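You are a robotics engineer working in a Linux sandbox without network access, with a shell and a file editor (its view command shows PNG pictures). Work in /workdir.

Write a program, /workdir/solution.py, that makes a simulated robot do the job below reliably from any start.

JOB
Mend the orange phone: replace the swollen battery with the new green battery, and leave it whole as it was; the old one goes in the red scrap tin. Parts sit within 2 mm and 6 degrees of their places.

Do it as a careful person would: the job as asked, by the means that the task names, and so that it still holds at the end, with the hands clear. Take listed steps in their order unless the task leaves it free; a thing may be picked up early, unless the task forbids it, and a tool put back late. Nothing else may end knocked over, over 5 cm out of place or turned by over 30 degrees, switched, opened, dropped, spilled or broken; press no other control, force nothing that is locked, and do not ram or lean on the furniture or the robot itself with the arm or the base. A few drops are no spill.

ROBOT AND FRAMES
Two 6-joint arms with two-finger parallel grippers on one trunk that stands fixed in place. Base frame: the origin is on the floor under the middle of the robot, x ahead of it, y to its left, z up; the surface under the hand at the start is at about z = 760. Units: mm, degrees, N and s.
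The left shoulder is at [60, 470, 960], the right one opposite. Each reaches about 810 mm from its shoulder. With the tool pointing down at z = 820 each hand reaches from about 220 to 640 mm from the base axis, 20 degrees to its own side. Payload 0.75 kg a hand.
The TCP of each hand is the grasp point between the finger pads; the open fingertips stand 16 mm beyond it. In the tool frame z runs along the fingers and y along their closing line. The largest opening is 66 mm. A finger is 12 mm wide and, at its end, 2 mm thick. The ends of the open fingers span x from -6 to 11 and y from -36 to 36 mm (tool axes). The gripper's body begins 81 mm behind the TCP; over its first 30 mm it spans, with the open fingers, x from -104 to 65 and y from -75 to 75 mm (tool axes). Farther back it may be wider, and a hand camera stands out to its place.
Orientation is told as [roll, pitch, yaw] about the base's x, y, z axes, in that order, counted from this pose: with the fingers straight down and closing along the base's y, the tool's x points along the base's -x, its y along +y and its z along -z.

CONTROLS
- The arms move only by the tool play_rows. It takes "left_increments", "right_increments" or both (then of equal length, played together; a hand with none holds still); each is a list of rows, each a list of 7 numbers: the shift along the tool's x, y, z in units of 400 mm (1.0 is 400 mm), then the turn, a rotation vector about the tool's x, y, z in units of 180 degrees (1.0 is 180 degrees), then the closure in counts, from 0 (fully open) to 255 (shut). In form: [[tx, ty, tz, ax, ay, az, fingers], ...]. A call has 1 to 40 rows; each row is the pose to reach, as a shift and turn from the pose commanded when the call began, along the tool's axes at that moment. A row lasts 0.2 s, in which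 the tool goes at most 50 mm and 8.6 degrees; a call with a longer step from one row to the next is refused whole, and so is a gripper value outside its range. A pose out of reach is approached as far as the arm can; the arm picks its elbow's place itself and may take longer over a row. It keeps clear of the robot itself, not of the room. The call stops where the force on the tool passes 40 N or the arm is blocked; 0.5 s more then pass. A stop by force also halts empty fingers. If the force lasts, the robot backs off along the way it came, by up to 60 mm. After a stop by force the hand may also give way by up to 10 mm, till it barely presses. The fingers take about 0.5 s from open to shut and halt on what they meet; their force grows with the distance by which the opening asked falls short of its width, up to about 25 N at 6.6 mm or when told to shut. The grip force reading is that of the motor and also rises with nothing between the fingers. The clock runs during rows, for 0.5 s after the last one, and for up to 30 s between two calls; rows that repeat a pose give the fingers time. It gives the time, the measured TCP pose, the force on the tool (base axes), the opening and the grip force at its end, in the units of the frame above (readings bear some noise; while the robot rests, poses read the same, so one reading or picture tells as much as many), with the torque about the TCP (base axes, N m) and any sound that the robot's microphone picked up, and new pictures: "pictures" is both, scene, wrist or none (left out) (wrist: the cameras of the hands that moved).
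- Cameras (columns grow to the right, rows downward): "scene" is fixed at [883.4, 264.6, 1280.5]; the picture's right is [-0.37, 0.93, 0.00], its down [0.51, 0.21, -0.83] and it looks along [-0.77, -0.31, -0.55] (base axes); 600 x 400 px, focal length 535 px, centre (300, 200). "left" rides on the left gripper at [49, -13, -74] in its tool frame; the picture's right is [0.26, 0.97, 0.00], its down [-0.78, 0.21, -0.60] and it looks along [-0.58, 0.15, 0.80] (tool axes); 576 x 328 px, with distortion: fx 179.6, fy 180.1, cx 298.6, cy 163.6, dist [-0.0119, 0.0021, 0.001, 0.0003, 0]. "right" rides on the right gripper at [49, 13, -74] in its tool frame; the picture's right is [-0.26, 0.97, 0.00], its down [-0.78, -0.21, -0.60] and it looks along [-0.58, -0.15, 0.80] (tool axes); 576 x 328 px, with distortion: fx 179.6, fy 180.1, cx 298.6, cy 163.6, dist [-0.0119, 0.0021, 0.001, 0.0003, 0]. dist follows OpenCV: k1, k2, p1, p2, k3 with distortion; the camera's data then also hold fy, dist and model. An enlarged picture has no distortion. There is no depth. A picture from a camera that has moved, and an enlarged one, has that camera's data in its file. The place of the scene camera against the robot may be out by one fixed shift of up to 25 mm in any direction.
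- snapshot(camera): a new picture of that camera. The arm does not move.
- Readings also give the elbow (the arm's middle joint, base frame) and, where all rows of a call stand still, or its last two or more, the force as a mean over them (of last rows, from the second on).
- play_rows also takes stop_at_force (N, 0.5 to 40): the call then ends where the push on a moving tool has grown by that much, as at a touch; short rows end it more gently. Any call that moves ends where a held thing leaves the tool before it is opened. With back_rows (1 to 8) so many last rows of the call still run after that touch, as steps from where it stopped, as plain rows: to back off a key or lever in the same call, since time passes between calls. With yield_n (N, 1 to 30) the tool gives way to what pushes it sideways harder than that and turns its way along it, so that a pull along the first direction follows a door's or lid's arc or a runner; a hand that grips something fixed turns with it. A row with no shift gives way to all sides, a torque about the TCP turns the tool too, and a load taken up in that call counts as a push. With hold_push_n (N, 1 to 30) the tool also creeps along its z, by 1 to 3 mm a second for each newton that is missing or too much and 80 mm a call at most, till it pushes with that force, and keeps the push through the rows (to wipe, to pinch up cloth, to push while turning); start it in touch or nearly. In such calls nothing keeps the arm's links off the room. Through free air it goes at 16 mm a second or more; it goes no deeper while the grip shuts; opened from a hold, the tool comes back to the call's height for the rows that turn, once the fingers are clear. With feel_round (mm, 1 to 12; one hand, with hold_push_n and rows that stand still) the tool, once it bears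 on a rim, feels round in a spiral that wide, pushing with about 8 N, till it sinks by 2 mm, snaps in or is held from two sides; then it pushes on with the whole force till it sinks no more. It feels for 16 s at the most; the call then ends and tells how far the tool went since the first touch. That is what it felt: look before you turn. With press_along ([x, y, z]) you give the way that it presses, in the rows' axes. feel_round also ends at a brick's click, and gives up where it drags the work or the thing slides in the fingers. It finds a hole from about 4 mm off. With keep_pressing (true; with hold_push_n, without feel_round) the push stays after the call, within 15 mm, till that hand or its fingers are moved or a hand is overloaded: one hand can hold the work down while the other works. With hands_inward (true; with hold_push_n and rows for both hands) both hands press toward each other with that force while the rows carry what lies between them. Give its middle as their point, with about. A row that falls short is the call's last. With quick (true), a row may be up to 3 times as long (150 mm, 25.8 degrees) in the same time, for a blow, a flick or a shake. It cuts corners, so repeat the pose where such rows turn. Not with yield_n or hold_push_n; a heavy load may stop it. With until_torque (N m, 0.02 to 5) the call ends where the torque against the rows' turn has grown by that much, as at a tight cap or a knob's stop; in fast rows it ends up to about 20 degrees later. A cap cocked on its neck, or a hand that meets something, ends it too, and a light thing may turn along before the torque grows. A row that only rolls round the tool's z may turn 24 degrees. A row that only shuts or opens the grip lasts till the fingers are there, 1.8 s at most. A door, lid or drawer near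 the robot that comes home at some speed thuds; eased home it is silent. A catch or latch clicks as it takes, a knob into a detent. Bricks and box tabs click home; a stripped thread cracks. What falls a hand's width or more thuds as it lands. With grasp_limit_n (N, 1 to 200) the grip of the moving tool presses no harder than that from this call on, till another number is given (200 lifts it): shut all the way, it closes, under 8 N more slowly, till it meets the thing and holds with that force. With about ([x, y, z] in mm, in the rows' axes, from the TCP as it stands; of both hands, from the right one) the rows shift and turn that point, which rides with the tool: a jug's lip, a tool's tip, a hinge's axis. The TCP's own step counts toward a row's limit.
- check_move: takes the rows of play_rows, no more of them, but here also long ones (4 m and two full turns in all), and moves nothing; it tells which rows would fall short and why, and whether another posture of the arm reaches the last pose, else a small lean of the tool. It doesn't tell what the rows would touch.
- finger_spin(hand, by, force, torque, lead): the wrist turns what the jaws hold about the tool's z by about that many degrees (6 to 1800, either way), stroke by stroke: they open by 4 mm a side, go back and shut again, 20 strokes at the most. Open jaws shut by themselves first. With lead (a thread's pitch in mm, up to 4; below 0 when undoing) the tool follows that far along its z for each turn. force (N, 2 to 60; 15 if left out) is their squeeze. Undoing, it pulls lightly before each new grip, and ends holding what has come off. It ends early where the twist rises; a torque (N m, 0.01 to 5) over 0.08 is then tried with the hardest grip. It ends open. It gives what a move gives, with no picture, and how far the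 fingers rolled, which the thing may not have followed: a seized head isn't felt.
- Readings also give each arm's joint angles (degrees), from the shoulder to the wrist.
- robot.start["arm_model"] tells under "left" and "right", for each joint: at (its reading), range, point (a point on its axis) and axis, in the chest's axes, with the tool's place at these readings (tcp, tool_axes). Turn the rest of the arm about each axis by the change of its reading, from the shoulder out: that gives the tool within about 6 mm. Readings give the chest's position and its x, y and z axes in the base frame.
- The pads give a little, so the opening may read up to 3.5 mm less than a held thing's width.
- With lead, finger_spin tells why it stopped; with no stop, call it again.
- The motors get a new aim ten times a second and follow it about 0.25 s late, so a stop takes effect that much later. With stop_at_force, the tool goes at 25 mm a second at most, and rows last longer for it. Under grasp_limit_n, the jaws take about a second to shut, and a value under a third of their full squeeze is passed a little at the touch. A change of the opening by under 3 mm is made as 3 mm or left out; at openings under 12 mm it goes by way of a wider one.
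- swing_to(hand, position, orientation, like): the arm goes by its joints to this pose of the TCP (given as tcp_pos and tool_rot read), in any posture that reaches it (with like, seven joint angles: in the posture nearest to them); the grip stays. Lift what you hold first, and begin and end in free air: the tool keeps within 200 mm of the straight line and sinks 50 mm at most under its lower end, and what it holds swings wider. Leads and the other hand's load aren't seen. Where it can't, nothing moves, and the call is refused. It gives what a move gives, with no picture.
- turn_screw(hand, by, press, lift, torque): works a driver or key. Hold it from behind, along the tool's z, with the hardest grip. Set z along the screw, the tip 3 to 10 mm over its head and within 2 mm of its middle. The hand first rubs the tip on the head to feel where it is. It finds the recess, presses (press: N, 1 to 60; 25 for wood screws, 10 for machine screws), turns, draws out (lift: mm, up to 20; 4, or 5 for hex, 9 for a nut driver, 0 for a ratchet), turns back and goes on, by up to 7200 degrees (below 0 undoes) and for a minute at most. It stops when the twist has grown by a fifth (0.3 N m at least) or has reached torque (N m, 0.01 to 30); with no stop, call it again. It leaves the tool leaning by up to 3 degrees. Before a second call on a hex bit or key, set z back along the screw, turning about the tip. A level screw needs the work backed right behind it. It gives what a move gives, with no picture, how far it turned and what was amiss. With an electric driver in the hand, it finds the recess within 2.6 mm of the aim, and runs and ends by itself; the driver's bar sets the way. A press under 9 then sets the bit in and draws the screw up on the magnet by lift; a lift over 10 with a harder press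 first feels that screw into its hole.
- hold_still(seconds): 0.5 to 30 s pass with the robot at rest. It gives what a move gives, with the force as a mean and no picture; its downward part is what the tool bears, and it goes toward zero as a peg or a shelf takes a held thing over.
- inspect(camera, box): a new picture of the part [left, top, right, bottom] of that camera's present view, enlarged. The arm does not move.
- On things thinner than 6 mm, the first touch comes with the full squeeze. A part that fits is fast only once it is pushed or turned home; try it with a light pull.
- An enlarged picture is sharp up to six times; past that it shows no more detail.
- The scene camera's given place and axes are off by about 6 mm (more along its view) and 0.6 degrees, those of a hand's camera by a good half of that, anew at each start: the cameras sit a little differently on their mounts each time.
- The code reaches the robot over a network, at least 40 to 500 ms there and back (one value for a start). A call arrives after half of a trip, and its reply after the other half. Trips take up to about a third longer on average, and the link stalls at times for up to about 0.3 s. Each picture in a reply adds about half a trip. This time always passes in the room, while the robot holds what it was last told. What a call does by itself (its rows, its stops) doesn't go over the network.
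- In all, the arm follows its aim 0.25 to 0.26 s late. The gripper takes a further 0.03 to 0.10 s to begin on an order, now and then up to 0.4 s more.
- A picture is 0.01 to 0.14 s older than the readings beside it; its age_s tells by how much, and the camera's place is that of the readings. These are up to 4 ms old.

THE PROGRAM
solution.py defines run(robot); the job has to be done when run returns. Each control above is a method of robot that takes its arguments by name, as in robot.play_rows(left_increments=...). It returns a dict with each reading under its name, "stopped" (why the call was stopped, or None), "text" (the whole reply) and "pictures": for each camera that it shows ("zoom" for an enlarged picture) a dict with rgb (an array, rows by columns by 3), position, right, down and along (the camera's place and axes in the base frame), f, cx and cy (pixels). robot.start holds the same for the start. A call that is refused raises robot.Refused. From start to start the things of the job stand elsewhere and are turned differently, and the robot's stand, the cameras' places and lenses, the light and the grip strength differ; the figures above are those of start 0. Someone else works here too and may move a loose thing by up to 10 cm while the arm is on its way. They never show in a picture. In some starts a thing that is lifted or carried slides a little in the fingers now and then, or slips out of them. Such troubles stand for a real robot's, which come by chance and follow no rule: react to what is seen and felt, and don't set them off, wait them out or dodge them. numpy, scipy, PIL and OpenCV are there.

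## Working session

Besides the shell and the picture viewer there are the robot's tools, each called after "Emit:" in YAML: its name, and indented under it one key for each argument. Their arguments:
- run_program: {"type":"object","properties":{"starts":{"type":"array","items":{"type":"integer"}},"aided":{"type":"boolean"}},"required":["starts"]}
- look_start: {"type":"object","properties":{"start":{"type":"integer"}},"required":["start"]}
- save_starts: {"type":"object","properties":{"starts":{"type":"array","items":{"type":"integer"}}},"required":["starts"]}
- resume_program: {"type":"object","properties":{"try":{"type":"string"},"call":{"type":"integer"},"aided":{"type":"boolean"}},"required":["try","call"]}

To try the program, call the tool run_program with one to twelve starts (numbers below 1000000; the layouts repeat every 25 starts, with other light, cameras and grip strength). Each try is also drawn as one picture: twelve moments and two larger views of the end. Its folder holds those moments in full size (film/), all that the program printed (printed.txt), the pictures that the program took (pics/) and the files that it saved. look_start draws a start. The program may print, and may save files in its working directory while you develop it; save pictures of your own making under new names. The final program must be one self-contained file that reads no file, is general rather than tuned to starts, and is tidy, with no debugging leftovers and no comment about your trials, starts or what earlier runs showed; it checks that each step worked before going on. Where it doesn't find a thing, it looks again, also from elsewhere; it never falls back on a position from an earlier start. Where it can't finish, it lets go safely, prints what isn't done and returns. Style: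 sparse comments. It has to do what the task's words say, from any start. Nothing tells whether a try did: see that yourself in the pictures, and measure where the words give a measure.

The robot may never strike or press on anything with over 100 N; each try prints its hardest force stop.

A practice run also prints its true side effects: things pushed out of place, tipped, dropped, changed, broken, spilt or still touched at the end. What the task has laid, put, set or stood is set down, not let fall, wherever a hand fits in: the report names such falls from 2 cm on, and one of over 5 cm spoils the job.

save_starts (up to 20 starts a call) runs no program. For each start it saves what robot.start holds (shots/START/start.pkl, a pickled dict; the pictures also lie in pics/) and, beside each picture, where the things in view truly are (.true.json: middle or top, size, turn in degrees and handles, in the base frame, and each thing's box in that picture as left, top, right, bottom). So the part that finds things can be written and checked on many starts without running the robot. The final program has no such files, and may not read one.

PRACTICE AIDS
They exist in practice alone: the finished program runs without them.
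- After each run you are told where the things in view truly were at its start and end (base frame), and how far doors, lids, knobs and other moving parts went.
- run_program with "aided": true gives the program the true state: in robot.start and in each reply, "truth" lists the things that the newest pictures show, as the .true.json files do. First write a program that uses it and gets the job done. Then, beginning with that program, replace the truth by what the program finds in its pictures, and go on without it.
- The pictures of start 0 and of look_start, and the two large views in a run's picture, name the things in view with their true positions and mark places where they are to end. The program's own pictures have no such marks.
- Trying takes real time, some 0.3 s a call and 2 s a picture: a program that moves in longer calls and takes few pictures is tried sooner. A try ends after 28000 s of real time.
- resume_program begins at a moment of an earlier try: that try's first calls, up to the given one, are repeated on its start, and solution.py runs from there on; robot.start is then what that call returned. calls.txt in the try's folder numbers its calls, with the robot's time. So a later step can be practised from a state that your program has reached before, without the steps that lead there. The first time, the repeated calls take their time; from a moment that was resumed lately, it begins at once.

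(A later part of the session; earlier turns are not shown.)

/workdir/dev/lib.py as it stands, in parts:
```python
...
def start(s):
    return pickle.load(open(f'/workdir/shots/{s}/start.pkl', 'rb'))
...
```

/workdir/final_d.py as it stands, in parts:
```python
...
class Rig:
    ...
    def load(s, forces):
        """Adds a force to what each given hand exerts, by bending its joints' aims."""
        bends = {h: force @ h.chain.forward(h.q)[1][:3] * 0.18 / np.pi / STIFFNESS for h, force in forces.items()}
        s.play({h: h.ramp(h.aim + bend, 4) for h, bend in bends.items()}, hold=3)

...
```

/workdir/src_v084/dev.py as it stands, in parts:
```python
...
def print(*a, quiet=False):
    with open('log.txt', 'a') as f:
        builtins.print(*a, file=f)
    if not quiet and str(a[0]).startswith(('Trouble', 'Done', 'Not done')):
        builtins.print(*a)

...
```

View /workdir/pics/ends.png

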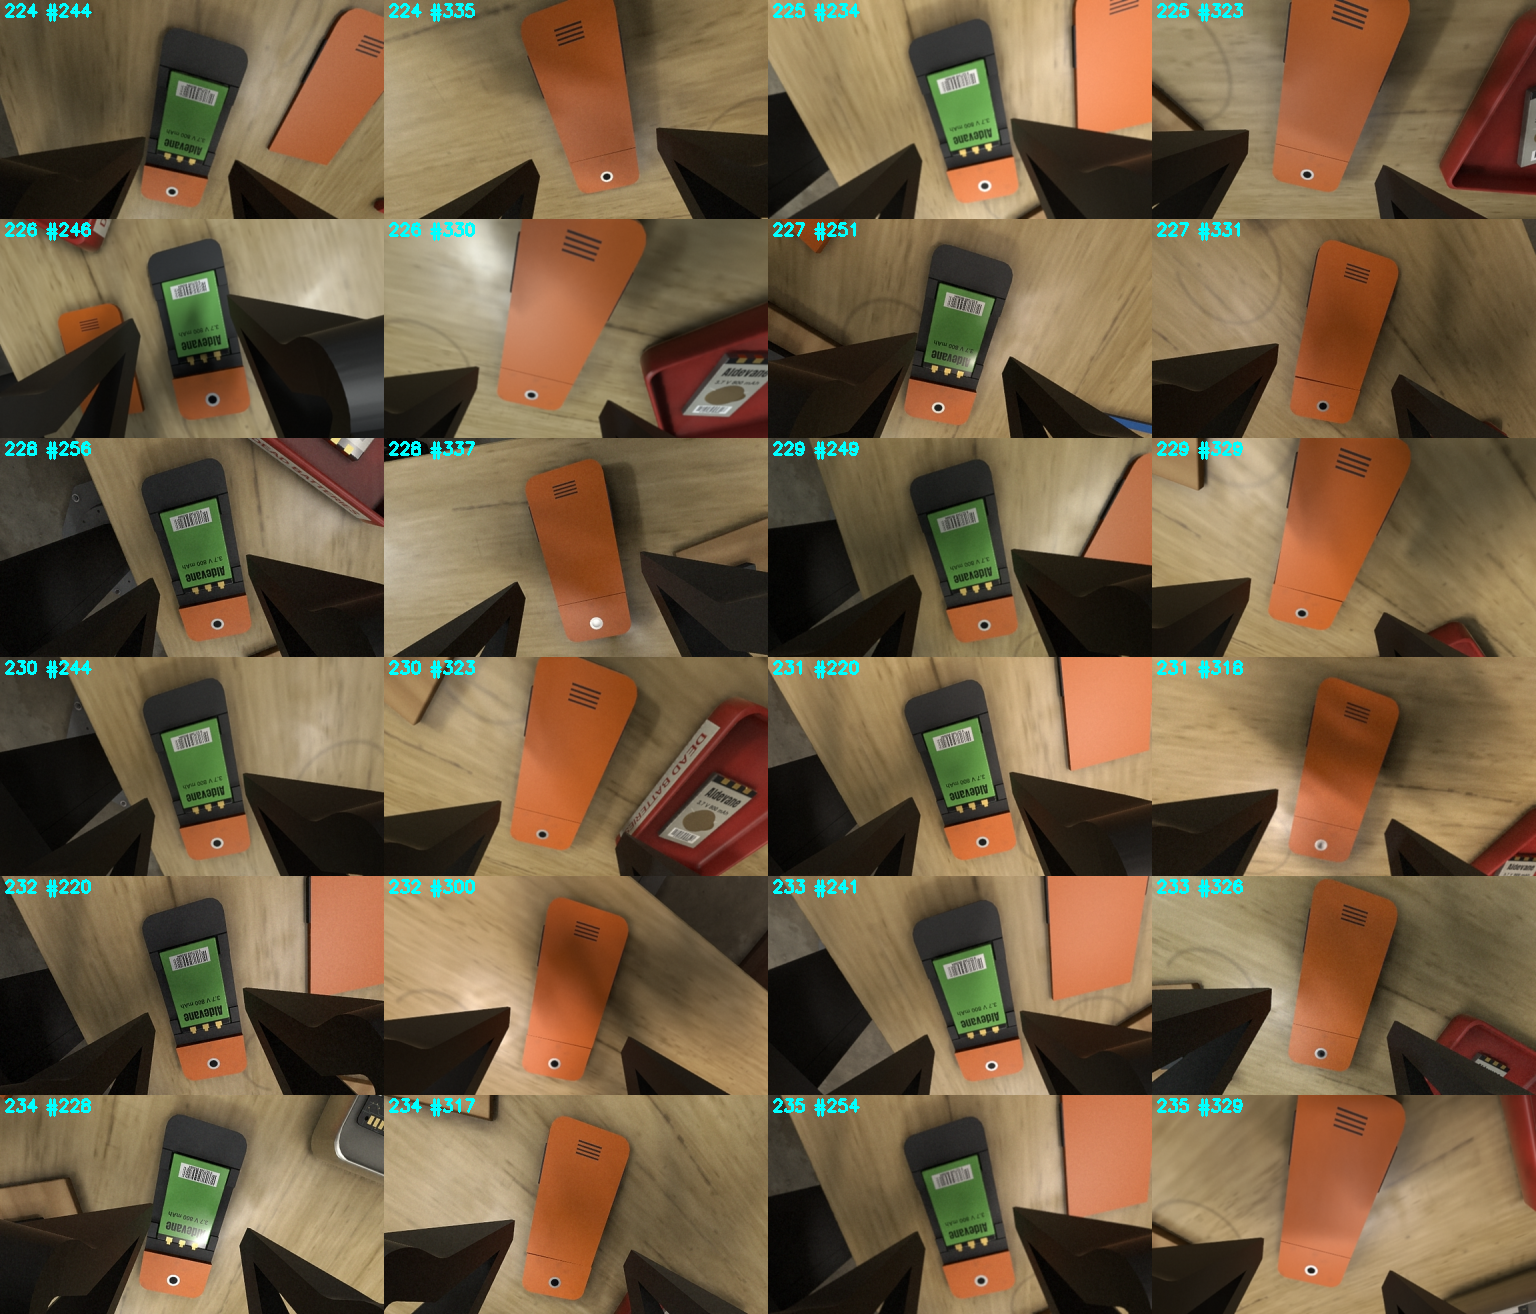

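Emit:
run_program:
  starts: [236,237,238,239,240,241,242,243,244,245,246,247]

```text
start 236: the program ran to its end; ended at 399 s after 287 calls; force stops 0; side effects: none; picture: runs/087_start236/film.png
truly, at the start (base frame, mm): orange phone middle [343.0, 28.0, 767.0], turned -81.0 degrees; new green battery middle [438.0, -91.0, 779.0], turned -102.0 degrees; orange battery door middle [328.0, 25.0, 772.0], turned -81.0 degrees; red scrap tin top [387.0, 179.0, 764.0], turned -176.0 degrees; battery rest middle [438.0, -91.0, 768.0], turned -102.0 degrees; red scrap tin middle [387.0, 179.0, 771.0], turned -176.0 degrees; cross-head screwdriver middle [612.0, -130.0, 765.0], turned -2.0 degrees; star screwdriver middle [612.0, -102.0, 765.0], turned 1.0 degrees; flat screwdriver middle [612.0, -74.0, 765.0], turned 4.0 degrees; cleaning brush middle [620.0, -195.0, 768.0], turned 0.0 degrees; plastic pry tool middle [610.0, -35.0, 762.0], turned 2.0 degrees; small steel dish middle [650.0, -275.0, 774.0], turned -90.0 degrees; scrap tray middle [610.0, 210.0, 775.0], turned -87.0 degrees; scrap circuit board middle [610.0, 211.0, 765.0], turned -87.0 degrees; scrap circuit board middle [613.0, 155.0, 765.0], turned -87.0 degrees
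truly, at the end (base frame, mm): orange phone middle [344.0, 26.0, 767.0], turned -82.0 degrees; orange battery door middle [329.0, 24.0, 772.0], turned -82.0 degrees; swollen battery middle [386.0, 177.0, 767.0], turned 124.0 degrees; red scrap tin top [387.0, 179.0, 764.0], turned -176.0 degrees; red scrap tin middle [387.0, 179.0, 771.0], turned -176.0 degrees; battery rest middle [438.0, -91.0, 768.0], turned -102.0 degrees; scrap tray middle [610.0, 210.0, 775.0], turned -87.0 degrees; scrap circuit board middle [610.0, 211.0, 765.0], turned -87.0 degrees; scrap circuit board middle [607.0, 267.0, 765.0], turned -87.0 degrees; cleaning brush middle [620.0, -195.0, 768.0], turned 0.0 degrees; scrap circuit board middle [613.0, 155.0, 765.0], turned -87.0 degrees; cross-head screwdriver middle [612.0, -130.0, 765.0], turned -2.0 degrees; star screwdriver middle [612.0, -102.0, 765.0], turned 1.0 degrees; black test lead plug middle [595.0, -474.0, 797.0], turned -90.0 degrees; small steel dish middle [650.0, -275.0, 774.0], turned -90.0 degrees; flat screwdriver middle [612.0, -74.0, 765.0], turned 4.0 degrees
Done.

start 237: the program ran to its end; ended at 409 s after 272 calls; force stops 0; side effects: none; picture: runs/087_start237/film.png
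truly, at the start (base frame, mm): orange phone middle [419.0, 59.0, 767.0], turned -68.0 degrees; new green battery middle [393.0, -43.0, 779.0], turned -67.0 degrees; orange battery door middle [405.0, 54.0, 772.0], turned -68.0 degrees; red scrap tin top [411.0, 189.0, 764.0], turned 164.0 degrees; red scrap tin middle [411.0, 189.0, 771.0], turned 164.0 degrees; battery rest middle [393.0, -43.0, 768.0], turned -67.0 degrees; scrap circuit board middle [607.0, 267.0, 765.0], turned -87.0 degrees; scrap tray middle [610.0, 210.0, 775.0], turned -87.0 degrees; scrap circuit board middle [610.0, 211.0, 765.0], turned -87.0 degrees; scrap circuit board middle [613.0, 155.0, 765.0], turned -87.0 degrees; flat screwdriver middle [612.0, -74.0, 765.0], turned 4.0 degrees; star screwdriver middle [612.0, -102.0, 765.0], turned 1.0 degrees; cross-head screwdriver middle [612.0, -130.0, 765.0], turned -2.0 degrees; plastic pry tool middle [610.0, -35.0, 762.0], turned 2.0 degrees
truly, at the end (base frame, mm): orange phone middle [420.0, 61.0, 767.0], turned -69.0 degrees; orange battery door middle [406.0, 56.0, 772.0], turned -69.0 degrees; swollen battery middle [411.0, 188.0, 767.0], turned 105.0 degrees; red scrap tin top [411.0, 189.0, 764.0], turned 164.0 degrees; red scrap tin middle [411.0, 189.0, 771.0], turned 164.0 degrees; battery rest middle [393.0, -43.0, 768.0], turned -67.0 degrees; cross-head screwdriver middle [612.0, -130.0, 765.0], turned -2.0 degrees; scrap circuit board middle [607.0, 267.0, 765.0], turned -87.0 degrees; cleaning brush middle [620.0, -195.0, 768.0], turned 0.0 degrees; star screwdriver middle [612.0, -102.0, 765.0], turned 1.0 degrees; scrap tray middle [610.0, 210.0, 775.0], turned -87.0 degrees; scrap circuit board middle [610.0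, 211.0, 765.0], turned -87.0 degrees; flat screwdriver middle [612.0, -74.0, 765.0], turned 4.0 degrees; scrap circuit board middle [613.0, 155.0, 765.0], turned -87.0 degrees; small steel dish middle [650.0, -275.0, 774.0], turned -90.0 degrees; plastic pry tool middle [610.0, -35.0, 762.0], turned 2.0 degrees
truly, parts that move: kitchen scale tare button slides from 0 (shut) to 2 (open) mm: -0 at the start, -0 to -0 on the way, -0 at the end
Done.

start 238: the program ran to its end; ended at 391 s after 326 calls; force stops 0; side effects: none; picture: runs/087_start238/film.png
truly, at the start (base frame, mm): orange phone middle [416.0, 51.0, 767.0], turned -75.0 degrees; new green battery middle [458.0, -59.0, 779.0], turned -68.0 degrees; orange battery door middle [401.0, 47.0, 772.0], turned -75.0 degrees; red scrap tin top [452.0, 196.0, 764.0], turned 21.0 degrees; battery rest middle [458.0, -59.0, 768.0], turned -68.0 degrees; cross-head screwdriver middle [612.0, -130.0, 765.0], turned -2.0 degrees; star screwdriver middle [612.0, -102.0, 765.0], turned 1.0 degrees; flat screwdriver middle [612.0, -74.0, 765.0], turned 4.0 degrees; cleaning brush middle [620.0, -195.0, 768.0], turned 0.0 degrees; red scrap tin middle [452.0, 196.0, 771.0], turned 21.0 degrees; plastic pry tool middle [610.0, -35.0, 762.0], turned 2.0 degrees; small steel dish middle [650.0, -275.0, 774.0], turned -90.0 degrees; loudspeaker middle [720.0, -230.0, 762.0], turned -90.0 degrees; scrap circuit board middle [613.0, 155.0, 765.0], turned -87.0 degrees; scrap tray middle [610.0, 210.0, 775.0], turned -87.0 degrees; scrap circuit board middle [610.0, 211.0, 765.0], turned -87.0 degrees
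truly, at the end (base frame, mm): orange phone middle [417.0, 48.0, 767.0], turned -75.0 degrees; orange battery door middle [402.0, 44.0, 772.0], turned -75.0 degrees; swollen battery middle [455.0, 196.0, 767.0], turned 111.0 degrees; red scrap tin top [452.0, 196.0, 764.0], turned 21.0 degrees; red scrap tin middle [452.0, 196.0, 771.0], turned 21.0 degrees; battery rest middle [458.0, -59.0, 768.0], turned -68.0 degrees; cleaning brush middle [620.0, -195.0, 768.0], turned 0.0 degrees; cross-head screwdriver middle [612.0, -130.0, 765.0], turned -2.0 degrees; star screwdriver middle [612.0, -102.0, 765.0], turned 1.0 degrees; flat screwdriver middle [612.0, -74.0, 765.0], turned 4.0 degrees; small steel dish middle [650.0, -275.0, 774.0], turned -90.0 degrees; plastic pry tool middle [610.0, -35.0, 762.0], turned 2.0 degrees; black test lead middle [660.0, -382.0, 765.0]; lid middle [780.0, -275.0, 878.0], turned -90.0 degrees; loudspeaker middle [720.0, -230.0, 762.0], turned -90.0 degrees; scrap circuit board middle [607.0, 267.0, 765.0], turned -87.0 degrees
truly, parts that move: kitchen scale tare button slides from 0 (shut) to 2 (open) mm: -0 at the start, -0 to -0 on the way, -0 at the end
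Done.

start 239: the program ran to its end; ended at 346 s after 289 calls; force stops 0; side effects: none; picture: runs/087_start239/film.png
truly, at the start (base frame, mm): orange phone middle [395.0, 55.0, 767.0], turned -80.0 degrees; new green battery middle [382.0, -97.0, 779.0], turned -101.0 degrees; orange battery door middle [380.0, 52.0, 772.0], turned -80.0 degrees; red scrap tin top [461.0, 210.0, 764.0], turned -101.0 degrees; red scrap tin middle [461.0, 210.0, 771.0], turned -101.0 degrees; battery rest middle [382.0, -97.0, 768.0], turned -101.0 degrees; scrap tray middle [610.0, 210.0, 775.0], turned -87.0 degrees; scrap circuit board middle [610.0, 211.0, 765.0], turned -87.0 degrees; scrap circuit board middle [607.0, 267.0, 765.0], turned -87.0 degrees; scrap circuit board middle [613.0, 155.0, 765.0], turned -87.0 degrees; star screwdriver middle [612.0, -102.0, 765.0], turned 1.0 degrees; plastic pry tool middle [610.0, -35.0, 762.0], turned 2.0 degrees; flat screwdriver middle [612.0, -74.0, 765.0], turned 4.0 degrees; cross-head screwdriver middle [612.0, -130.0, 765.0], turned -2.0 degrees
truly, at the end (base frame, mm): orange phone middle [398.0, 52.0, 767.0], turned -80.0 degrees; orange battery door middle [383.0, 50.0, 772.0], turned -80.0 degrees; swollen battery middle [461.0, 208.0, 767.0], turned 108.0 degrees; red scrap tin top [461.0, 210.0, 764.0], turned -101.0 degrees; battery rest middle [382.0, -97.0, 768.0], turned -101.0 degrees; red scrap tin middle [461.0, 210.0, 771.0], turned -101.0 degrees; cross-head screwdriver middle [612.0, -130.0, 765.0], turned -2.0 degrees; scrap circuit board middle [607.0, 267.0, 765.0], turned -87.0 degrees; cleaning brush middle [620.0, -195.0, 768.0], turned 0.0 degrees; star screwdriver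 middle [612.0, -102.0, 765.0], turned 1.0 degrees; scrap tray middle [610.0, 210.0, 775.0], turned -87.0 degrees; scrap circuit board middle [610.0, 211.0, 765.0], turned -87.0 degrees; flat screwdriver middle [612.0, -74.0, 765.0], turned 4.0 degrees; scrap circuit board middle [613.0, 155.0, 765.0], turned -87.0 degrees; small steel dish middle [650.0, -275.0, 774.0], turned -90.0 degrees; plastic pry tool middle [610.0, -35.0, 762.0], turned 2.0 degrees
truly, parts that move: kitchen scale tare button slides from 0 (shut) to 2 (open) mm: -0 at the start, -0 to -0 on the way, -0 at the end
Done.

start 240: the program crashed; ended at 0 s after 0 calls; force stops 0; side effects: none; picture: runs/087_start240/film.png
truly, at the start (base frame, mm): orange phone middle [348.0, 165.0, 767.0], turned -75.0 degrees; new green battery middle [305.0, 15.0, 779.0], turned -112.0 degrees; orange battery door middle [334.0, 161.0, 772.0], turned -75.0 degrees; red scrap tin top [388.0, 311.0, 764.0], turned -89.0 degrees; battery rest middle [305.0, 15.0, 768.0], turned -112.0 degrees; red scrap tin middle [388.0, 311.0, 771.0], turned -89.0 degrees; flat screwdriver middle [562.0, -24.0, 765.0], turned 4.0 degrees; star screwdriver middle [562.0, -52.0, 765.0], turned 1.0 degrees; cross-head screwdriver middle [562.0, -80.0, 765.0], turned -2.0 degrees; plastic pry tool middle [560.0, 15.0, 762.0], turned 2.0 degrees; scrap circuit board middle [557.0, 317.0, 765.0], turned -87.0 degrees; cleaning brush middle [570.0, -145.0, 768.0], turned 0.0 degrees; scrap tray middle [560.0, 260.0, 775.0], turned -87.0 degrees; scrap circuit board middle [560.0, 261.0, 765.0], turned -87.0 degrees; scrap circuit board middle [563.0, 205.0, 765.0], turned -87.0 degrees; small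 steel dish middle [600.0, -225.0, 774.0], turned -90.0 degrees
truly, at the end (base frame, mm): orange phone middle [348.0, 165.0, 767.0], turned -75.0 degrees; new green battery middle [305.0, 15.0, 779.0], turned -112.0 degrees; orange battery door middle [334.0, 161.0, 772.0], turned -75.0 degrees; red scrap tin top [388.0, 311.0, 764.0], turned -89.0 degrees; battery rest middle [305.0, 15.0, 768.0], turned -112.0 degrees; red scrap tin middle [388.0, 311.0, 771.0], turned -89.0 degrees; flat screwdriver middle [562.0, -24.0, 765.0], turned 4.0 degrees; star screwdriver middle [562.0, -52.0, 765.0], turned 1.0 degrees; cross-head screwdriver middle [562.0, -80.0, 765.0], turned -2.0 degrees; plastic pry tool middle [560.0, 15.0, 762.0], turned 2.0 degrees; scrap circuit board middle [557.0, 317.0, 765.0], turned -87.0 degrees; cleaning brush middle [570.0, -145.0, 768.0], turned 0.0 degrees; scrap tray middle [560.0, 260.0, 775.0], turned -87.0 degrees; scrap circuit board middle [560.0, 261.0, 765.0], turned -87.0 degrees; scrap circuit board middle [563.0, 205.0, 765.0], turned -87.0 degrees; small steel dish middle [600.0, -225.0, 774.0], turned -90.0 degrees
Traceback (most recent call last):
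  File "solution.py", line 1583, in run
    job = Job(robot)
  File "solution.py", line 1056, in __init__
    s.robot, s.rig = robot, Rig(robot)
                            ~~~^^^^^^^
  File "solution.py", line 525, in __init__
    s.hands = [Hand(s, side) for side in ('left', 'right')]
               ~~~~^^^^^^^^^
  File "solution.py", line 562, in __init__
    s.chain = Chain(start, side)
              ~~~~~^^^^^^^^^^^^^
  File "solution.py", line 449, in __init__
    s.signs = np.sign((s.posture(s.fk(s.at + 2)) - s.zeros + 180) % 360 - 180)
                       ~~~~~~~~~~~~~~~~~~~~~~~~~~^~~~~~~~~
TypeError: unsupported operand type(s) for -: 'NoneType' and 'NoneType'

start 241: the program ran to its end; ended at 396 s after 296 calls; force stops 0; side effects: none; picture: runs/087_start241/film.png
truly, at the start (base frame, mm): orange phone middle [467.0, 67.0, 767.0], turned -94.0 degrees; new green battery middle [444.0, -80.0, 779.0], turned -80.0 degrees; orange battery door middle [452.0, 68.0, 772.0], turned -94.0 degrees; red scrap tin top [519.0, 204.0, 764.0], turned 116.0 degrees; battery rest middle [444.0, -80.0, 768.0], turned -80.0 degrees; red scrap tin middle [519.0, 204.0, 771.0], turned 116.0 degrees; cross-head screwdriver middle [712.0, -130.0, 765.0], turned -2.0 degrees; star screwdriver middle [712.0, -102.0, 765.0], turned 1.0 degrees; flat screwdriver middle [712.0, -74.0, 765.0], turned 4.0 degrees
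truly, at the end (base frame, mm): orange phone middle [467.0, 65.0, 767.0], turned -94.0 degrees; orange battery door middle [451.0, 66.0, 772.0], turned -95.0 degrees; swollen battery middle [521.0, 204.0, 767.0], turned 176.0 degrees; red scrap tin top [519.0, 204.0, 764.0], turned 116.0 degrees; red scrap tin middle [519.0, 204.0, 771.0], turned 116.0 degrees; battery rest middle [444.0, -80.0, 768.0], turned -80.0 degrees
truly, parts that move: multimeter dial turns from 0 (shut) to 100 (open) degrees: 0 at the start, 0 to 0 on the way, 0 at the end; kitchen scale tare button slides from 0 (shut) to 2 (open) mm: -0 at the start, -0 to -0 on the way, -0 at the end
Done.

start 242: the program ran to its end; ended at 393 s after 330 calls; force stops 0; side effects: none; picture: runs/087_start242/film.png
truly, at the start (base frame, mm): orange phone middle [372.0, 79.0, 767.0], turned -100.0 degrees; new green battery middle [433.0, -54.0, 779.0], turned -62.0 degrees; orange battery door middle [357.0, 82.0, 772.0], turned -100.0 degrees; red scrap tin top [379.0, 195.0, 764.0], turned -78.0 degrees; battery rest middle [433.0, -54.0, 768.0], turned -62.0 degrees; flat screwdriver middle [612.0, -74.0, 765.0], turned 4.0 degrees; star screwdriver middle [612.0, -102.0, 765.0], turned 1.0 degrees; cross-head screwdriver middle [612.0, -130.0, 765.0], turned -2.0 degrees; scrap circuit board middle [607.0, 267.0, 765.0], turned -87.0 degrees; red scrap tin middle [379.0, 195.0, 771.0], turned -78.0 degrees; plastic pry tool middle [610.0, -35.0, 762.0], turned 2.0 degrees; scrap tray middle [610.0, 210.0, 775.0], turned -87.0 degrees; scrap circuit board middle [610.0, 211.0, 765.0], turned -87.0 degrees; cleaning brush middle [620.0, -195.0, 768.0], turned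 0.0 degrees; scrap circuit board middle [613.0, 155.0, 765.0], turned -87.0 degrees; small steel dish middle [650.0, -275.0, 774.0], turned -90.0 degrees
truly, at the end (base frame, mm): orange phone middle [374.0, 77.0, 767.0], turned -101.0 degrees; orange battery door middle [359.0, 79.0, 772.0], turned -101.0 degrees; swollen battery middle [381.0, 195.0, 767.0], turned 102.0 degrees; red scrap tin top [379.0, 195.0, 764.0], turned -78.0 degrees; red scrap tin middle [379.0, 195.0, 771.0], turned -78.0 degrees; battery rest middle [433.0, -54.0, 768.0], turned -62.0 degrees; cross-head screwdriver middle [612.0, -130.0, 765.0], turned -2.0 degrees; cleaning brush middle [620.0, -195.0, 768.0], turned 0.0 degrees; scrap circuit board middle [607.0, 267.0, 765.0], turned -87.0 degrees; star screwdriver middle [612.0, -102.0, 765.0], turned 1.0 degrees; scrap tray middle [610.0, 210.0, 775.0], turned -87.0 degrees; scrap circuit board middle [610.0, 211.0, 765.0], turned -87.0 degrees; flat screwdriver middle [612.0, -74.0, 765.0], turned 4.0 degrees; scrap circuit board middle [613.0, 155.0, 765.0], turned -87.0 degrees; small steel dish middle [650.0, -275.0, 774.0], turned -90.0 degrees; plastic pry tool middle [610.0, -35.0, 762.0], turned 2.0 degrees
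truly, parts that move: kitchen scale tare button slides from 0 (shut) to 2 (open) mm: -0 at the start, -0 to -0 on the way, -0 at the end
Trouble: the door lies elsewhere
Done.

start 243: the program ran to its end; ended at 489 s after 359 calls; force stops 0; side effects: none; picture: runs/087_start243/film.png
truly, at the start (base frame, mm): orange phone middle [418.0, 41.0, 767.0], turned -95.0 degrees; new green battery middle [375.0, -51.0, 779.0], turned -112.0 degrees; orange battery door middle [403.0, 42.0, 772.0], turned -95.0 degrees; red scrap tin top [432.0, 189.0, 764.0], turned 138.0 degrees; battery rest middle [375.0, -51.0, 768.0], turned -112.0 degrees; red scrap tin middle [432.0, 189.0, 771.0], turned 138.0 degrees; flat screwdriver middle [612.0, -74.0, 765.0], turned 4.0 degrees; star screwdriver middle [612.0, -102.0, 765.0], turned 1.0 degrees; cross-head screwdriver middle [612.0, -130.0, 765.0], turned -2.0 degrees; plastic pry tool middle [610.0, -35.0, 762.0], turned 2.0 degrees; cleaning brush middle [620.0, -195.0, 768.0], turned 0.0 degrees; scrap circuit board middle [607.0, 267.0, 765.0], turned -87.0 degrees; scrap tray middle [610.0, 210.0, 775.0], turned -87.0 degrees; scrap circuit board middle [610.0, 211.0, 765.0], turned -87.0 degrees; scrap circuit board middle [613.0, 155.0, 765.0], turned -87.0 degrees; small steel dish middle [650.0, -275.0, 774.0], turned -90.0 degrees
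truly, at the end (base frame, mm): orange phone middle [419.0, 43.0, 767.0], turned -95.0 degrees; orange battery door middle [404.0, 44.0, 772.0], turned -95.0 degrees; swollen battery middle [432.0, 189.0, 767.0], turned 108.0 degrees; red scrap tin top [432.0, 189.0, 764.0], turned 138.0 degrees; red scrap tin middle [432.0, 189.0, 771.0], turned 138.0 degrees; battery rest middle [375.0, -51.0, 768.0], turned -112.0 degrees; scrap circuit board middle [607.0, 267.0, 765.0], turned -87.0 degrees; scrap tray middle [610.0, 210.0, 775.0], turned -87.0 degrees; scrap circuit board middle [610.0, 211.0, 765.0], turned -87.0 degrees; cleaning brush middle [620.0, -195.0, 768.0], turned 0.0 degrees; cross-head screwdriver middle [612.0, -130.0, 765.0], turned -2.0 degrees; black test lead plug middle [595.0, -474.0, 797.0], turned -90.0 degrees; scrap circuit board middle [613.0, 155.0, 765.0], turned -87.0 degrees; star screwdriver middle [612.0, -102.0, 765.0], turned 1.0 degrees; small steel dish middle [650.0, -275.0, 774.0], turned -90.0 degrees; flat screwdriver middle [612.0, -74.0, 765.0], turned 4.0 degrees
truly, parts that move: kitchen scale tare button slides from 0 (shut) to 2 (open) mm: -0 at the start, -0 to -0 on the way, -0 at the end; multimeter dial turns from 0 (shut) to 100 (open) degrees: 0 at the start, 0 to 0 on the way, 0 at the end
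Trouble: the door lies elsewhere
Done.

start 244: the program ran to its end; ended at 438 s after 307 calls; force stops 0; side effects: none; picture: runs/087_start244/film.png
truly, at the start (base frame, mm): orange phone middle [437.0, 65.0, 767.0], turned -109.0 degrees; new green battery middle [431.0, -64.0, 779.0], turned -97.0 degrees; orange battery door middle [423.0, 70.0, 772.0], turned -109.0 degrees; red scrap tin top [424.0, 198.0, 764.0], turned -81.0 degrees; battery rest middle [431.0, -64.0, 768.0], turned -97.0 degrees; red scrap tin middle [424.0, 198.0, 771.0], turned -81.0 degrees; star screwdriver middle [612.0, -102.0, 765.0], turned 1.0 degrees; flat screwdriver middle [612.0, -74.0, 765.0], turned 4.0 degrees; cross-head screwdriver middle [612.0, -130.0, 765.0], turned -2.0 degrees; scrap tray middle [610.0, 210.0, 775.0], turned -87.0 degrees; scrap circuit board middle [610.0, 211.0, 765.0], turned -87.0 degrees; scrap circuit board middle [613.0, 155.0, 765.0], turned -87.0 degrees; plastic pry tool middle [610.0, -35.0, 762.0], turned 2.0 degrees
truly, at the end (base frame, mm): orange phone middle [438.0, 63.0, 767.0], turned -109.0 degrees; orange battery door middle [424.0, 68.0, 771.0], turned -108.0 degrees; swollen battery middle [426.0, 197.0, 767.0], turned 99.0 degrees; red scrap tin top [424.0, 198.0, 764.0], turned -81.0 degrees; red scrap tin middle [424.0, 198.0, 771.0], turned -81.0 degrees; battery rest middle [431.0, -64.0, 768.0], turned -97.0 degrees; scrap tray middle [610.0, 210.0, 775.0], turned -87.0 degrees; scrap circuit board middle [610.0, 211.0, 765.0], turned -87.0 degrees; scrap circuit board middle [607.0, 267.0, 765.0], turned -87.0 degrees; scrap circuit board middle [613.0, 155.0, 765.0], turned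 -87.0 degrees; cleaning brush middle [620.0, -195.0, 768.0], turned 0.0 degrees; cross-head screwdriver middle [612.0, -130.0, 765.0], turned -2.0 degrees; black test lead plug middle [595.0, -474.0, 797.0], turned -90.0 degrees; star screwdriver middle [612.0, -102.0, 765.0], turned 1.0 degrees; small steel dish middle [650.0, -275.0, 774.0], turned -90.0 degrees; flat screwdriver middle [612.0, -74.0, 765.0], turned 4.0 degrees
truly, parts that move: kitchen scale tare button slides from 0 (shut) to 2 (open) mm: -0 at the start, -0 to -0 on the way, -0 at the end
Done.

start 245: the program ran to its end; ended at 452 s after 313 calls; force stops 0; side effects: none; picture: runs/087_start245/film.png
truly, at the start (base frame, mm): orange phone middle [355.0, 20.0, 767.0], turned -85.0 degrees; new green battery middle [418.0, -71.0, 779.0], turned -119.0 degrees; orange battery door middle [340.0, 19.0, 772.0], turned -85.0 degrees; red scrap tin top [395.0, 124.0, 764.0], turned -169.0 degrees; red scrap tin middle [395.0, 124.0, 771.0], turned -169.0 degrees; battery rest middle [418.0, -71.0, 768.0], turned -119.0 degrees; scrap tray middle [610.0, 210.0, 775.0], turned -87.0 degrees; scrap circuit board middle [610.0, 211.0, 765.0], turned -87.0 degrees; scrap circuit board middle [613.0, 155.0, 765.0], turned -87.0 degrees; scrap circuit board middle [607.0, 267.0, 765.0], turned -87.0 degrees; star screwdriver middle [612.0, -102.0, 765.0], turned 1.0 degrees; flat screwdriver middle [612.0, -74.0, 765.0], turned 4.0 degrees; cross-head screwdriver middle [612.0, -130.0, 765.0], turned -2.0 degrees; plastic pry tool middle [610.0, -35.0, 762.0], turned 2.0 degrees; cleaning brush middle [620.0, -195.0, 768.0], turned 0.0 degrees; small steel dish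 middle [650.0, -275.0, 774.0], turned -90.0 degrees
truly, at the end (base frame, mm): orange phone middle [356.0, 18.0, 767.0], turned -86.0 degrees; orange battery door middle [340.0, 17.0, 772.0], turned -86.0 degrees; swollen battery middle [397.0, 121.0, 767.0], turned 101.0 degrees; red scrap tin top [395.0, 124.0, 764.0], turned -169.0 degrees; red scrap tin middle [395.0, 124.0, 771.0], turned -169.0 degrees; battery rest middle [418.0, -71.0, 768.0], turned -119.0 degrees; cleaning brush middle [620.0, -195.0, 768.0], turned 0.0 degrees; cross-head screwdriver middle [612.0, -130.0, 765.0], turned -2.0 degrees; star screwdriver middle [612.0, -102.0, 765.0], turned 1.0 degrees; scrap tray middle [610.0, 210.0, 775.0], turned -87.0 degrees; scrap circuit board middle [610.0, 211.0, 765.0], turned -87.0 degrees; scrap circuit board middle [607.0, 267.0, 765.0], turned -87.0 degrees; flat screwdriver middle [612.0, -74.0, 765.0], turned 4.0 degrees; small steel dish middle [650.0, -275.0, 774.0], turned -90.0 degrees; scrap circuit board middle [613.0, 155.0, 765.0], turned -87.0 degrees; lid middle [780.0, -275.0, 878.0], turned -90.0 degrees
truly, parts that move: kitchen scale tare button slides from 0 (shut) to 2 (open) mm: -0 at the start, -0 to -0 on the way, -0 at the end
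Done.

start 246: the program ran to its end; ended at 345 s after 277 calls; force stops 0; side effects: none; picture: runs/087_start246/film.png
truly, at the start (base frame, mm): orange phone middle [339.0, 82.0, 767.0], turned -77.0 degrees; new green battery middle [319.0, -72.0, 779.0], turned -94.0 degrees; orange battery door middle [324.0, 78.0, 772.0], turned -77.0 degrees; red scrap tin top [461.0, 185.0, 764.0], turned -89.0 degrees; battery rest middle [319.0, -72.0, 768.0], turned -94.0 degrees; red scrap tin middle [461.0, 185.0, 771.0], turned -89.0 degrees; scrap circuit board middle [607.0, 267.0, 765.0], turned -87.0 degrees; scrap tray middle [610.0, 210.0, 775.0], turned -87.0 degrees; scrap circuit board middle [610.0, 211.0, 765.0], turned -87.0 degrees; flat screwdriver middle [612.0, -74.0, 765.0], turned 4.0 degrees; star screwdriver middle [612.0, -102.0, 765.0], turned 1.0 degrees; cross-head screwdriver middle [612.0, -130.0, 765.0], turned -2.0 degrees; scrap circuit board middle [613.0, 155.0, 765.0], turned -87.0 degrees; plastic pry tool middle [610.0, -35.0, 762.0], turned 2.0 degrees
truly, at the end (base frame, mm): orange phone middle [339.0, 80.0, 767.0], turned -77.0 degrees; orange battery door middle [324.0, 77.0, 772.0], turned -77.0 degrees; swollen battery middle [463.0, 186.0, 767.0], turned 121.0 degrees; red scrap tin top [461.0, 185.0, 764.0], turned -89.0 degrees; battery rest middle [319.0, -72.0, 768.0], turned -94.0 degrees; red scrap tin middle [461.0, 185.0, 771.0], turned -89.0 degrees; cleaning brush middle [620.0, -195.0, 768.0], turned 0.0 degrees; cross-head screwdriver middle [612.0, -130.0, 765.0], turned -2.0 degrees; black test lead plug middle [595.0, -474.0, 797.0], turned -90.0 degrees; star screwdriver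 middle [612.0, -102.0, 765.0], turned 1.0 degrees; small steel dish middle [650.0, -275.0, 774.0], turned -90.0 degrees; flat screwdriver middle [612.0, -74.0, 765.0], turned 4.0 degrees; black test lead middle [660.0, -382.0, 765.0]; scrap tray middle [610.0, 210.0, 775.0], turned -87.0 degrees; scrap circuit board middle [607.0, 267.0, 765.0], turned -87.0 degrees; scrap circuit board middle [610.0, 211.0, 765.0], turned -87.0 degrees
truly, parts that move: multimeter dial turns from 0 (shut) to 100 (open) degrees: 0 at the start, 0 to 0 on the way, 0 at the end
Done.

start 247: the program ran to its end; ended at 346 s after 284 calls; force stops 0; side effects: none; picture: runs/087_start247/film.png
truly, at the start (base frame, mm): orange phone middle [314.0, 23.0, 767.0], turned -89.0 degrees; new green battery middle [426.0, -74.0, 779.0], turned -91.0 degrees; orange battery door middle [299.0, 22.0, 772.0], turned -89.0 degrees; red scrap tin top [324.0, 136.0, 764.0], turned 31.0 degrees; red scrap tin middle [324.0, 136.0, 771.0], turned 31.0 degrees; battery rest middle [426.0, -74.0, 768.0], turned -91.0 degrees; scrap tray middle [560.0, 210.0, 775.0], turned -87.0 degrees; scrap circuit board middle [560.0, 211.0, 765.0], turned -87.0 degrees; scrap circuit board middle [563.0, 155.0, 765.0], turned -87.0 degrees; scrap circuit board middle [557.0, 267.0, 765.0], turned -87.0 degrees; star screwdriver middle [562.0, -102.0, 765.0], turned 1.0 degrees; flat screwdriver middle [562.0, -74.0, 765.0], turned 4.0 degrees; cross-head screwdriver middle [562.0, -130.0, 765.0], turned -2.0 degrees; plastic pry tool middle [560.0, -35.0, 762.0], turned 2.0 degrees; cleaning brush middle [570.0, -195.0, 768.0], turned 0.0 degrees; small steel dish middle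 [600.0, -275.0, 774.0], turned -90.0 degrees
truly, at the end (base frame, mm): orange phone middle [315.0, 27.0, 767.0], turned -88.0 degrees; orange battery door middle [299.0, 27.0, 771.0], turned -89.0 degrees; swollen battery middle [325.0, 135.0, 767.0], turned 122.0 degrees; red scrap tin top [324.0, 136.0, 764.0], turned 31.0 degrees; scrap tray middle [560.0, 210.0, 775.0], turned -87.0 degrees; scrap circuit board middle [560.0, 211.0, 765.0], turned -87.0 degrees; scrap circuit board middle [563.0, 155.0, 765.0], turned -87.0 degrees; red scrap tin middle [324.0, 136.0, 771.0], turned 31.0 degrees; battery rest middle [426.0, -74.0, 768.0], turned -91.0 degrees; cleaning brush middle [570.0, -195.0, 768.0], turned 0.0 degrees; cross-head screwdriver middle [562.0, -130.0, 765.0], turned -2.0 degrees; plastic pry tool middle [560.0, -35.0, 762.0], turned 2.0 degrees; black test lead plug middle [545.0, -474.0, 797.0], turned -90.0 degrees; small steel dish middle [600.0, -275.0, 774.0], turned -90.0 degrees; star screwdriver middle [562.0, -102.0, 765.0], turned 1.0 degrees; flat screwdriver middle [562.0, -74.0, 765.0], turned 4.0 degrees
truly, parts that move: kitchen scale tare button slides from 0 (shut) to 2 (open) mm: -0 at the start, -0 to -0 on the way, -0 at the end
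Done.
```

Emit:
run_program:
  starts: [248]

```text
start 248: the program ran to its end; ended at 395 s after 321 calls; force stops 0; side effects: none; picture: runs/088_start248/film.png
truly, at the start (base frame, mm): orange phone middle [454.0, 95.0, 767.0], turned -79.0 degrees; new green battery middle [479.0, -75.0, 779.0], turned -75.0 degrees; orange battery door middle [439.0, 92.0, 772.0], turned -79.0 degrees; red scrap tin top [456.0, 226.0, 764.0], turned -96.0 degrees; battery rest middle [479.0, -75.0, 768.0], turned -75.0 degrees; red scrap tin middle [456.0, 226.0, 771.0], turned -96.0 degrees; flat screwdriver middle [712.0, -74.0, 765.0], turned 4.0 degrees; star screwdriver middle [712.0, -102.0, 765.0], turned 1.0 degrees; cross-head screwdriver middle [712.0, -130.0, 765.0], turned -2.0 degrees; plastic pry tool middle [710.0, -35.0, 762.0], turned 2.0 degrees
truly, at the end (base frame, mm): orange phone middle [456.0, 92.0, 767.0], turned -79.0 degrees; orange battery door middle [441.0, 90.0, 772.0], turned -78.0 degrees; swollen battery middle [458.0, 224.0, 767.0], turned 114.0 degrees; red scrap tin top [456.0, 226.0, 764.0], turned -96.0 degrees; red scrap tin middle [456.0, 226.0, 771.0], turned -96.0 degrees; battery rest middle [479.0, -75.0, 768.0], turned -75.0 degrees
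truly, parts that move: kitchen scale tare button slides from 0 (shut) to 2 (open) mm: -0 at the start, -0 to -0 on the way, -0 at the end
Done.
```

Emit:
save_starts:
  starts: [240]

```text
shots/240: start.pkl, pics/000_scene.true.json, pics/000_right.true.json, pics/000_left.true.json
```

```bash
cd /workdir; python3 - <<'E'
import pickle,glob,numpy as np
np.set_printoptions(precision=1,suppress=True,linewidth=160)
S=pickle.load(open('shots/240/start.pkl','rb'))
print(S['text'][:900])
for k in ('left','right'):
    m=S['arm_model'][k]
    for n,v in m.items(): print(k,n,np.round(np.array(v),3).tolist())
print(len(glob.glob('shots/*')))
for side in ('left','right'):
    A=[]
    for f in sorted(glob.glob('shots/*/start.pkl'),key=lambda f:int(f.split('/')[1])):
        S=pickle.load(open(f,'rb'))
        A.append(np.r_[int(f.split('/')[1]),S[side+'_tcp_pos'],S[side+'_joint angles']])
    A=np.array(A); print(side); print(A.min(0)); print(A.max(0)); print(A[np.argsort(A[:,7])[:6]])
E
```

```text
time_s: 0.0
left_tcp_pos: [376.8, 373.6, 1011.0]
left_tool_rot: [0.3, 0.8, -0.1]
left_ft_force: [0.0, 0.1, -0.3]
left_torque: [-0.02, 0.0, -0.04]
left_opening: 66.0
left_finger_force: 0.1
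left_joint angles: [16.9, -4.0, 0.0, 104.1, -0.1, 80.8, 16.8]
left_elbow: [96.9, 459.1, 1263.0]
right_tcp_pos: [351.6, 15.7, 955.5]
right_tool_rot: [-1.7, 1.1, 0.2]
right_ft_force: [0.0, -0.2, -0.2]
right_torque: [-0.07, 0.08, -0.01]
right_opening: 66.0
right_finger_force: 0.1
right_joint angles: [59.0, 60.1, 0.0, 11.0, 0.1, 110.9, 58.7]
right_elbow: [209.0, -222.0, 1058.1]
chest position: [0.1, 0.0, 959.9]
chest axes: [[1.0, -0.0002, 0.0], [0.0002, 1.0, 0.0], [0.0, 0.0, 1.0]]
left at [16.95, -3.96, 0.0, 104.06, -0.07, 80.79, 16.81]
left range [[-175.0, 175.0], [-104.0, 70.0], [0.0, 0.0], [2.0, 178.0], [-175.0, 175.0], [-105.0, 126.0], [-175.0, 175.0]]
left point [[60.0, 470.0, -48.1], [60.0, 470.0, 0.0], [60.0, 470.0, 0.0], [97.0, 458.7, 303.4], [285.4, 401.3, 268.3], [379.5, 372.6, 250.8], [378.0, 373.2, 146.1]]
left axis [[0.0, 0.0, -1.0], [0.292, 0.957, 0.0], [0.0, 0.0, 0.0], [0.292, 0.957, 0.0], [-0.942, 0.287, 0.175], [0.292, 0.956, 0.001], [0.014, -0.006, 1.0]]Traceback (most recent call last):
    return bound(*args, **kwds)
numpy._core._exceptions._UFuncOutputCastingError: Cannot cast ufunc 'multiply' output from dtype('float64') to dtype('bool') with casting rule 'same_kind'

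During handling of the above exception, another exception occurred:

Traceback (most recent call last):
  File "<stdin>", line 7, in <module>
numpy._core._exceptions._UFuncOutputCastingError: Cannot cast ufunc 'multiply' output from dtype('float64') to dtype('bool') with casting rule 'same_kind'
```

View /workdir/runs/087_start240/pics/000_scene.png

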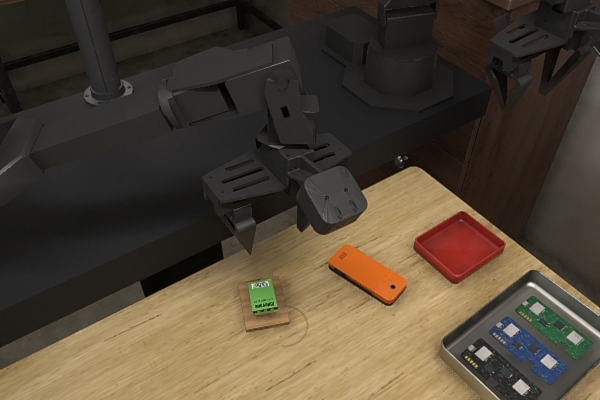

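Emit:
save_starts:
  starts: [1015,1040,1065,1090,1115,1140,1009,1034,1059,1084,1109,1002,1027,1052,1077,1102,1024,1049,1074,1099]

```text
shots/1015: start.pkl, pics/000_scene.true.json, pics/000_right.true.json, pics/000_left.true.json
shots/1040: start.pkl, pics/000_scene.true.json, pics/000_right.true.json, pics/000_left.true.json
shots/1065: start.pkl, pics/000_scene.true.json, pics/000_right.true.json, pics/000_left.true.json
shots/1090: start.pkl, pics/000_scene.true.json, pics/000_right.true.json, pics/000_left.true.json
shots/1115: start.pkl, pics/000_scene.true.json, pics/000_right.true.json, pics/000_left.true.json
shots/1140: start.pkl, pics/000_scene.true.json, pics/000_right.true.json, pics/000_left.true.json
shots/1009: start.pkl, pics/000_scene.true.json, pics/000_right.true.json, pics/000_left.true.json
shots/1034: start.pkl, pics/000_scene.true.json, pics/000_right.true.json, pics/000_left.true.json
shots/1059: start.pkl, pics/000_scene.true.json, pics/000_right.true.json, pics/000_left.true.json
shots/1084: start.pkl, pics/000_scene.true.json, pics/000_right.true.json, pics/000_left.true.json
shots/1109: start.pkl, pics/000_scene.true.json, pics/000_right.true.json, pics/000_left.true.json
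shots/1002: start.pkl, pics/000_scene.true.json, pics/000_right.true.json, pics/000_left.true.json
shots/1027: start.pkl, pics/000_scene.true.json, pics/000_right.true.json, pics/000_left.true.json
shots/1052: start.pkl, pics/000_scene.true.json, pics/000_right.true.json, pics/000_left.true.json
shots/1077: start.pkl, pics/000_scene.true.json, pics/000_right.true.json, pics/000_left.true.json
shots/1102: start.pkl, pics/000_scene.true.json, pics/000_right.true.json, pics/000_left.true.json
shots/1024: start.pkl, pics/000_scene.true.json, pics/000_right.true.json, pics/000_left.true.json
shots/1049: start.pkl, pics/000_scene.true.json, pics/000_right.true.json, pics/000_left.true.json
shots/1074: start.pkl, pics/000_scene.true.json, pics/000_right.true.json, pics/000_left.true.json
shots/1099: start.pkl, pics/000_scene.true.json, pics/000_right.true.json, pics/000_left.true.json
```

Emit:
save_starts:
  starts: [2000,2001,2003,2004,2005,2006,2007,2008,2010,2011,2012,2013,2014,2016,2017,2018,2019,2020,2021,2023]

```text
shots/2000: start.pkl, pics/000_scene.true.json, pics/000_right.true.json, pics/000_left.true.json
shots/2001: start.pkl, pics/000_scene.true.json, pics/000_right.true.json, pics/000_left.true.json
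shots/2003: start.pkl, pics/000_scene.true.json, pics/000_right.true.json, pics/000_left.true.json
shots/2004: start.pkl, pics/000_scene.true.json, pics/000_right.true.json, pics/000_left.true.json
shots/2005: start.pkl, pics/000_scene.true.json, pics/000_right.true.json, pics/000_left.true.json
shots/2006: start.pkl, pics/000_scene.true.json, pics/000_right.true.json, pics/000_left.true.json
shots/2007: start.pkl, pics/000_scene.true.json, pics/000_right.true.json, pics/000_left.true.json
shots/2008: start.pkl, pics/000_scene.true.json, pics/000_right.true.json, pics/000_left.true.json
shots/2010: start.pkl, pics/000_scene.true.json, pics/000_right.true.json, pics/000_left.true.json
shots/2011: start.pkl, pics/000_scene.true.json, pics/000_right.true.json, pics/000_left.true.json
shots/2012: start.pkl, pics/000_scene.true.json, pics/000_right.true.json, pics/000_left.true.json
shots/2013: start.pkl, pics/000_scene.true.json, pics/000_right.true.json, pics/000_left.true.json
shots/2014: start.pkl, pics/000_scene.true.json, pics/000_right.true.json, pics/000_left.true.json
shots/2016: start.pkl, pics/000_scene.true.json, pics/000_right.true.json, pics/000_left.true.json
shots/2017: start.pkl, pics/000_scene.true.json, pics/000_right.true.json, pics/000_left.true.json
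shots/2018: start.pkl, pics/000_scene.true.json, pics/000_right.true.json, pics/000_left.true.json
shots/2019: start.pkl, pics/000_scene.true.json, pics/000_right.true.json, pics/000_left.true.json
shots/2020: start.pkl, pics/000_scene.true.json, pics/000_right.true.json, pics/000_left.true.json
shots/2021: start.pkl, pics/000_scene.true.json, pics/000_right.true.json, pics/000_left.true.json
shots/2023: start.pkl, pics/000_scene.true.json, pics/000_right.true.json, pics/000_left.true.json
```

```bash
cd /workdir && cat > /tmp/st.py <<'E'
import pickle,glob,numpy as np
np.set_printoptions(precision=1,suppress=True,linewidth=160)
print(len(glob.glob('shots/*')))
D={int(f.split('/')[1]):pickle.load(open(f,'rb')) for f in glob.glob('shots/*/start.pkl')}
print(list(D[240]['arm_model']['right'].keys()), {k:v for k,v in D[240]['arm_model']['right'].items() if k not in ('at','range','point','axis')})
for side in ('left','right'):
    A=np.array([np.r_[k,S[side+'_tcp_pos'],S[side+'_joint angles'],S[side+'_tool_rot']] for k,S in sorted(D.items())])
    print(side); print(A.min(0)); print(A.max(0)); print(A[np.argsort(A[:,7])[:9]])
A=np.array([np.r_[k,np.linalg.norm(np.subtract(S['left_tcp_pos'],S['right_tcp_pos'])),S['chest position'],S['pictures']['scene']['position']] for k,S in sorted(D.items())]); print(A.min(0),A.max(0))
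E
python3 /tmp/st.py
```

```text
108
['at', 'range', 'point', 'axis', 'slides', 'tcp', 'tool_axes'] {'slides': [False, False, False, False, False, False, False], 'tcp': [351.6, 15.8, -4.3], 'tool_axes': [[-0.9998, -0.0039, 0.0185], [-0.0045, 0.9996, -0.0291], [-0.0184, -0.0292, -0.9994]]}
left
[  0.  259.7  41.5 967.7  -0.4 -20.2   0.   51.7  -0.1  77.6  -0.5   0.    0.3  -0.4]
[2023.   437.   472.1 1098.6   61.8   35.1    0.   115.5    0.2   99.4   61.5    0.9    0.9    0. ]
[[  53.   349.3   41.5  988.4   56.    35.1    0.    51.7    0.1   94.4   55.7    0.9    0.6   -0.3]
 [2003.   282.7   54.8 1052.5   61.8   24.4    0.    57.2    0.1   99.4   61.5    0.9    0.5   -0.2]
 [   3.   347.    55.1  967.7   55.3   31.7    0.    61.5    0.1   87.8   54.8    0.8    0.6   -0.4]
 [ 203.   340.    89.9 1025.8   53.6   23.9    0.    63.2    0.    93.9   53.3    0.8    0.6   -0.2]
 [  28.   342.5   80.6 1001.    54.    25.9    0.    64.7    0.1   90.5   53.7    0.8    0.6   -0.3]
 [   0.   262.   123.2 1089.4   59.8    9.4    0.    72.4    0.    99.1   59.6    0.8    0.4   -0.2]
 [1049.   327.4  131.1 1045.5   51.7   15.     0.    73.     0.1   93.    51.5    0.7    0.6   -0.2]
 [  31.   259.7  127.9 1087.7   59.7    8.3    0.    74.2    0.    98.6   59.5    0.9    0.5   -0.2]
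 [  24.   311.   167.5 1091.6   50.3    7.7    0.    74.3    0.1   98.9   50.1    0.6    0.6   -0.2]]
right
[   0.   265.4 -300.9  955.5   28.8   -3.9    0.    11.    -0.1   77.7   28.6   -1.7    0.3    0. ]
[2023.   398.5   37.3 1097.2   66.    60.1    0.   107.1    0.3  110.9   65.8   -0.5    1.1    0.4]
[[ 240.   351.6   15.7  955.5   59.    60.1    0.    11.     0.1  110.9   58.7   -1.7    1.1    0.2]
 [  27.   352.5   11.7  970.9   58.7   53.7    0.    20.7    0.1  106.3   58.5   -0.5    0.3    0.2]
 [  34.   352.4    7.7  966.7   58.5   51.2    0.    26.4    0.1  103.5   58.3   -0.9    0.6    0.2]
 [  15.   287.2   24.6  997.8   65.3   45.7    0.    30.7    0.1  104.7   65.    -0.9    0.5    0.3]
 [1102.   352.2    3.1  966.5   58.3   48.6    0.    31.4    0.   101.1   58.    -0.9    0.6    0.2]
 [  52.   352.     2.8  966.6   58.3   48.5    0.    31.4    0.   101.1   58.    -0.9    0.6    0.2]
 [1090.   285.2   37.3  966.9   66.    48.     0.    32.3    0.1  100.7   65.8   -0.9    0.5    0.2]
 [1034.   352.4    0.7  966.9   58.1   47.7    0.    33.     0.1  100.4   57.9   -0.9    0.6    0.2]
 [   2.   352.2    0.7  966.1   58.2   47.7    0.    33.1    0.   100.4   57.9   -1.     0.6    0.2]]
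[   0.   216.9   -0.2   -0.2  959.8 -313.1 -459.5 1266.3] [2023.   488.     0.2    0.3  960.3  964.5  654.6 1734.6]
```

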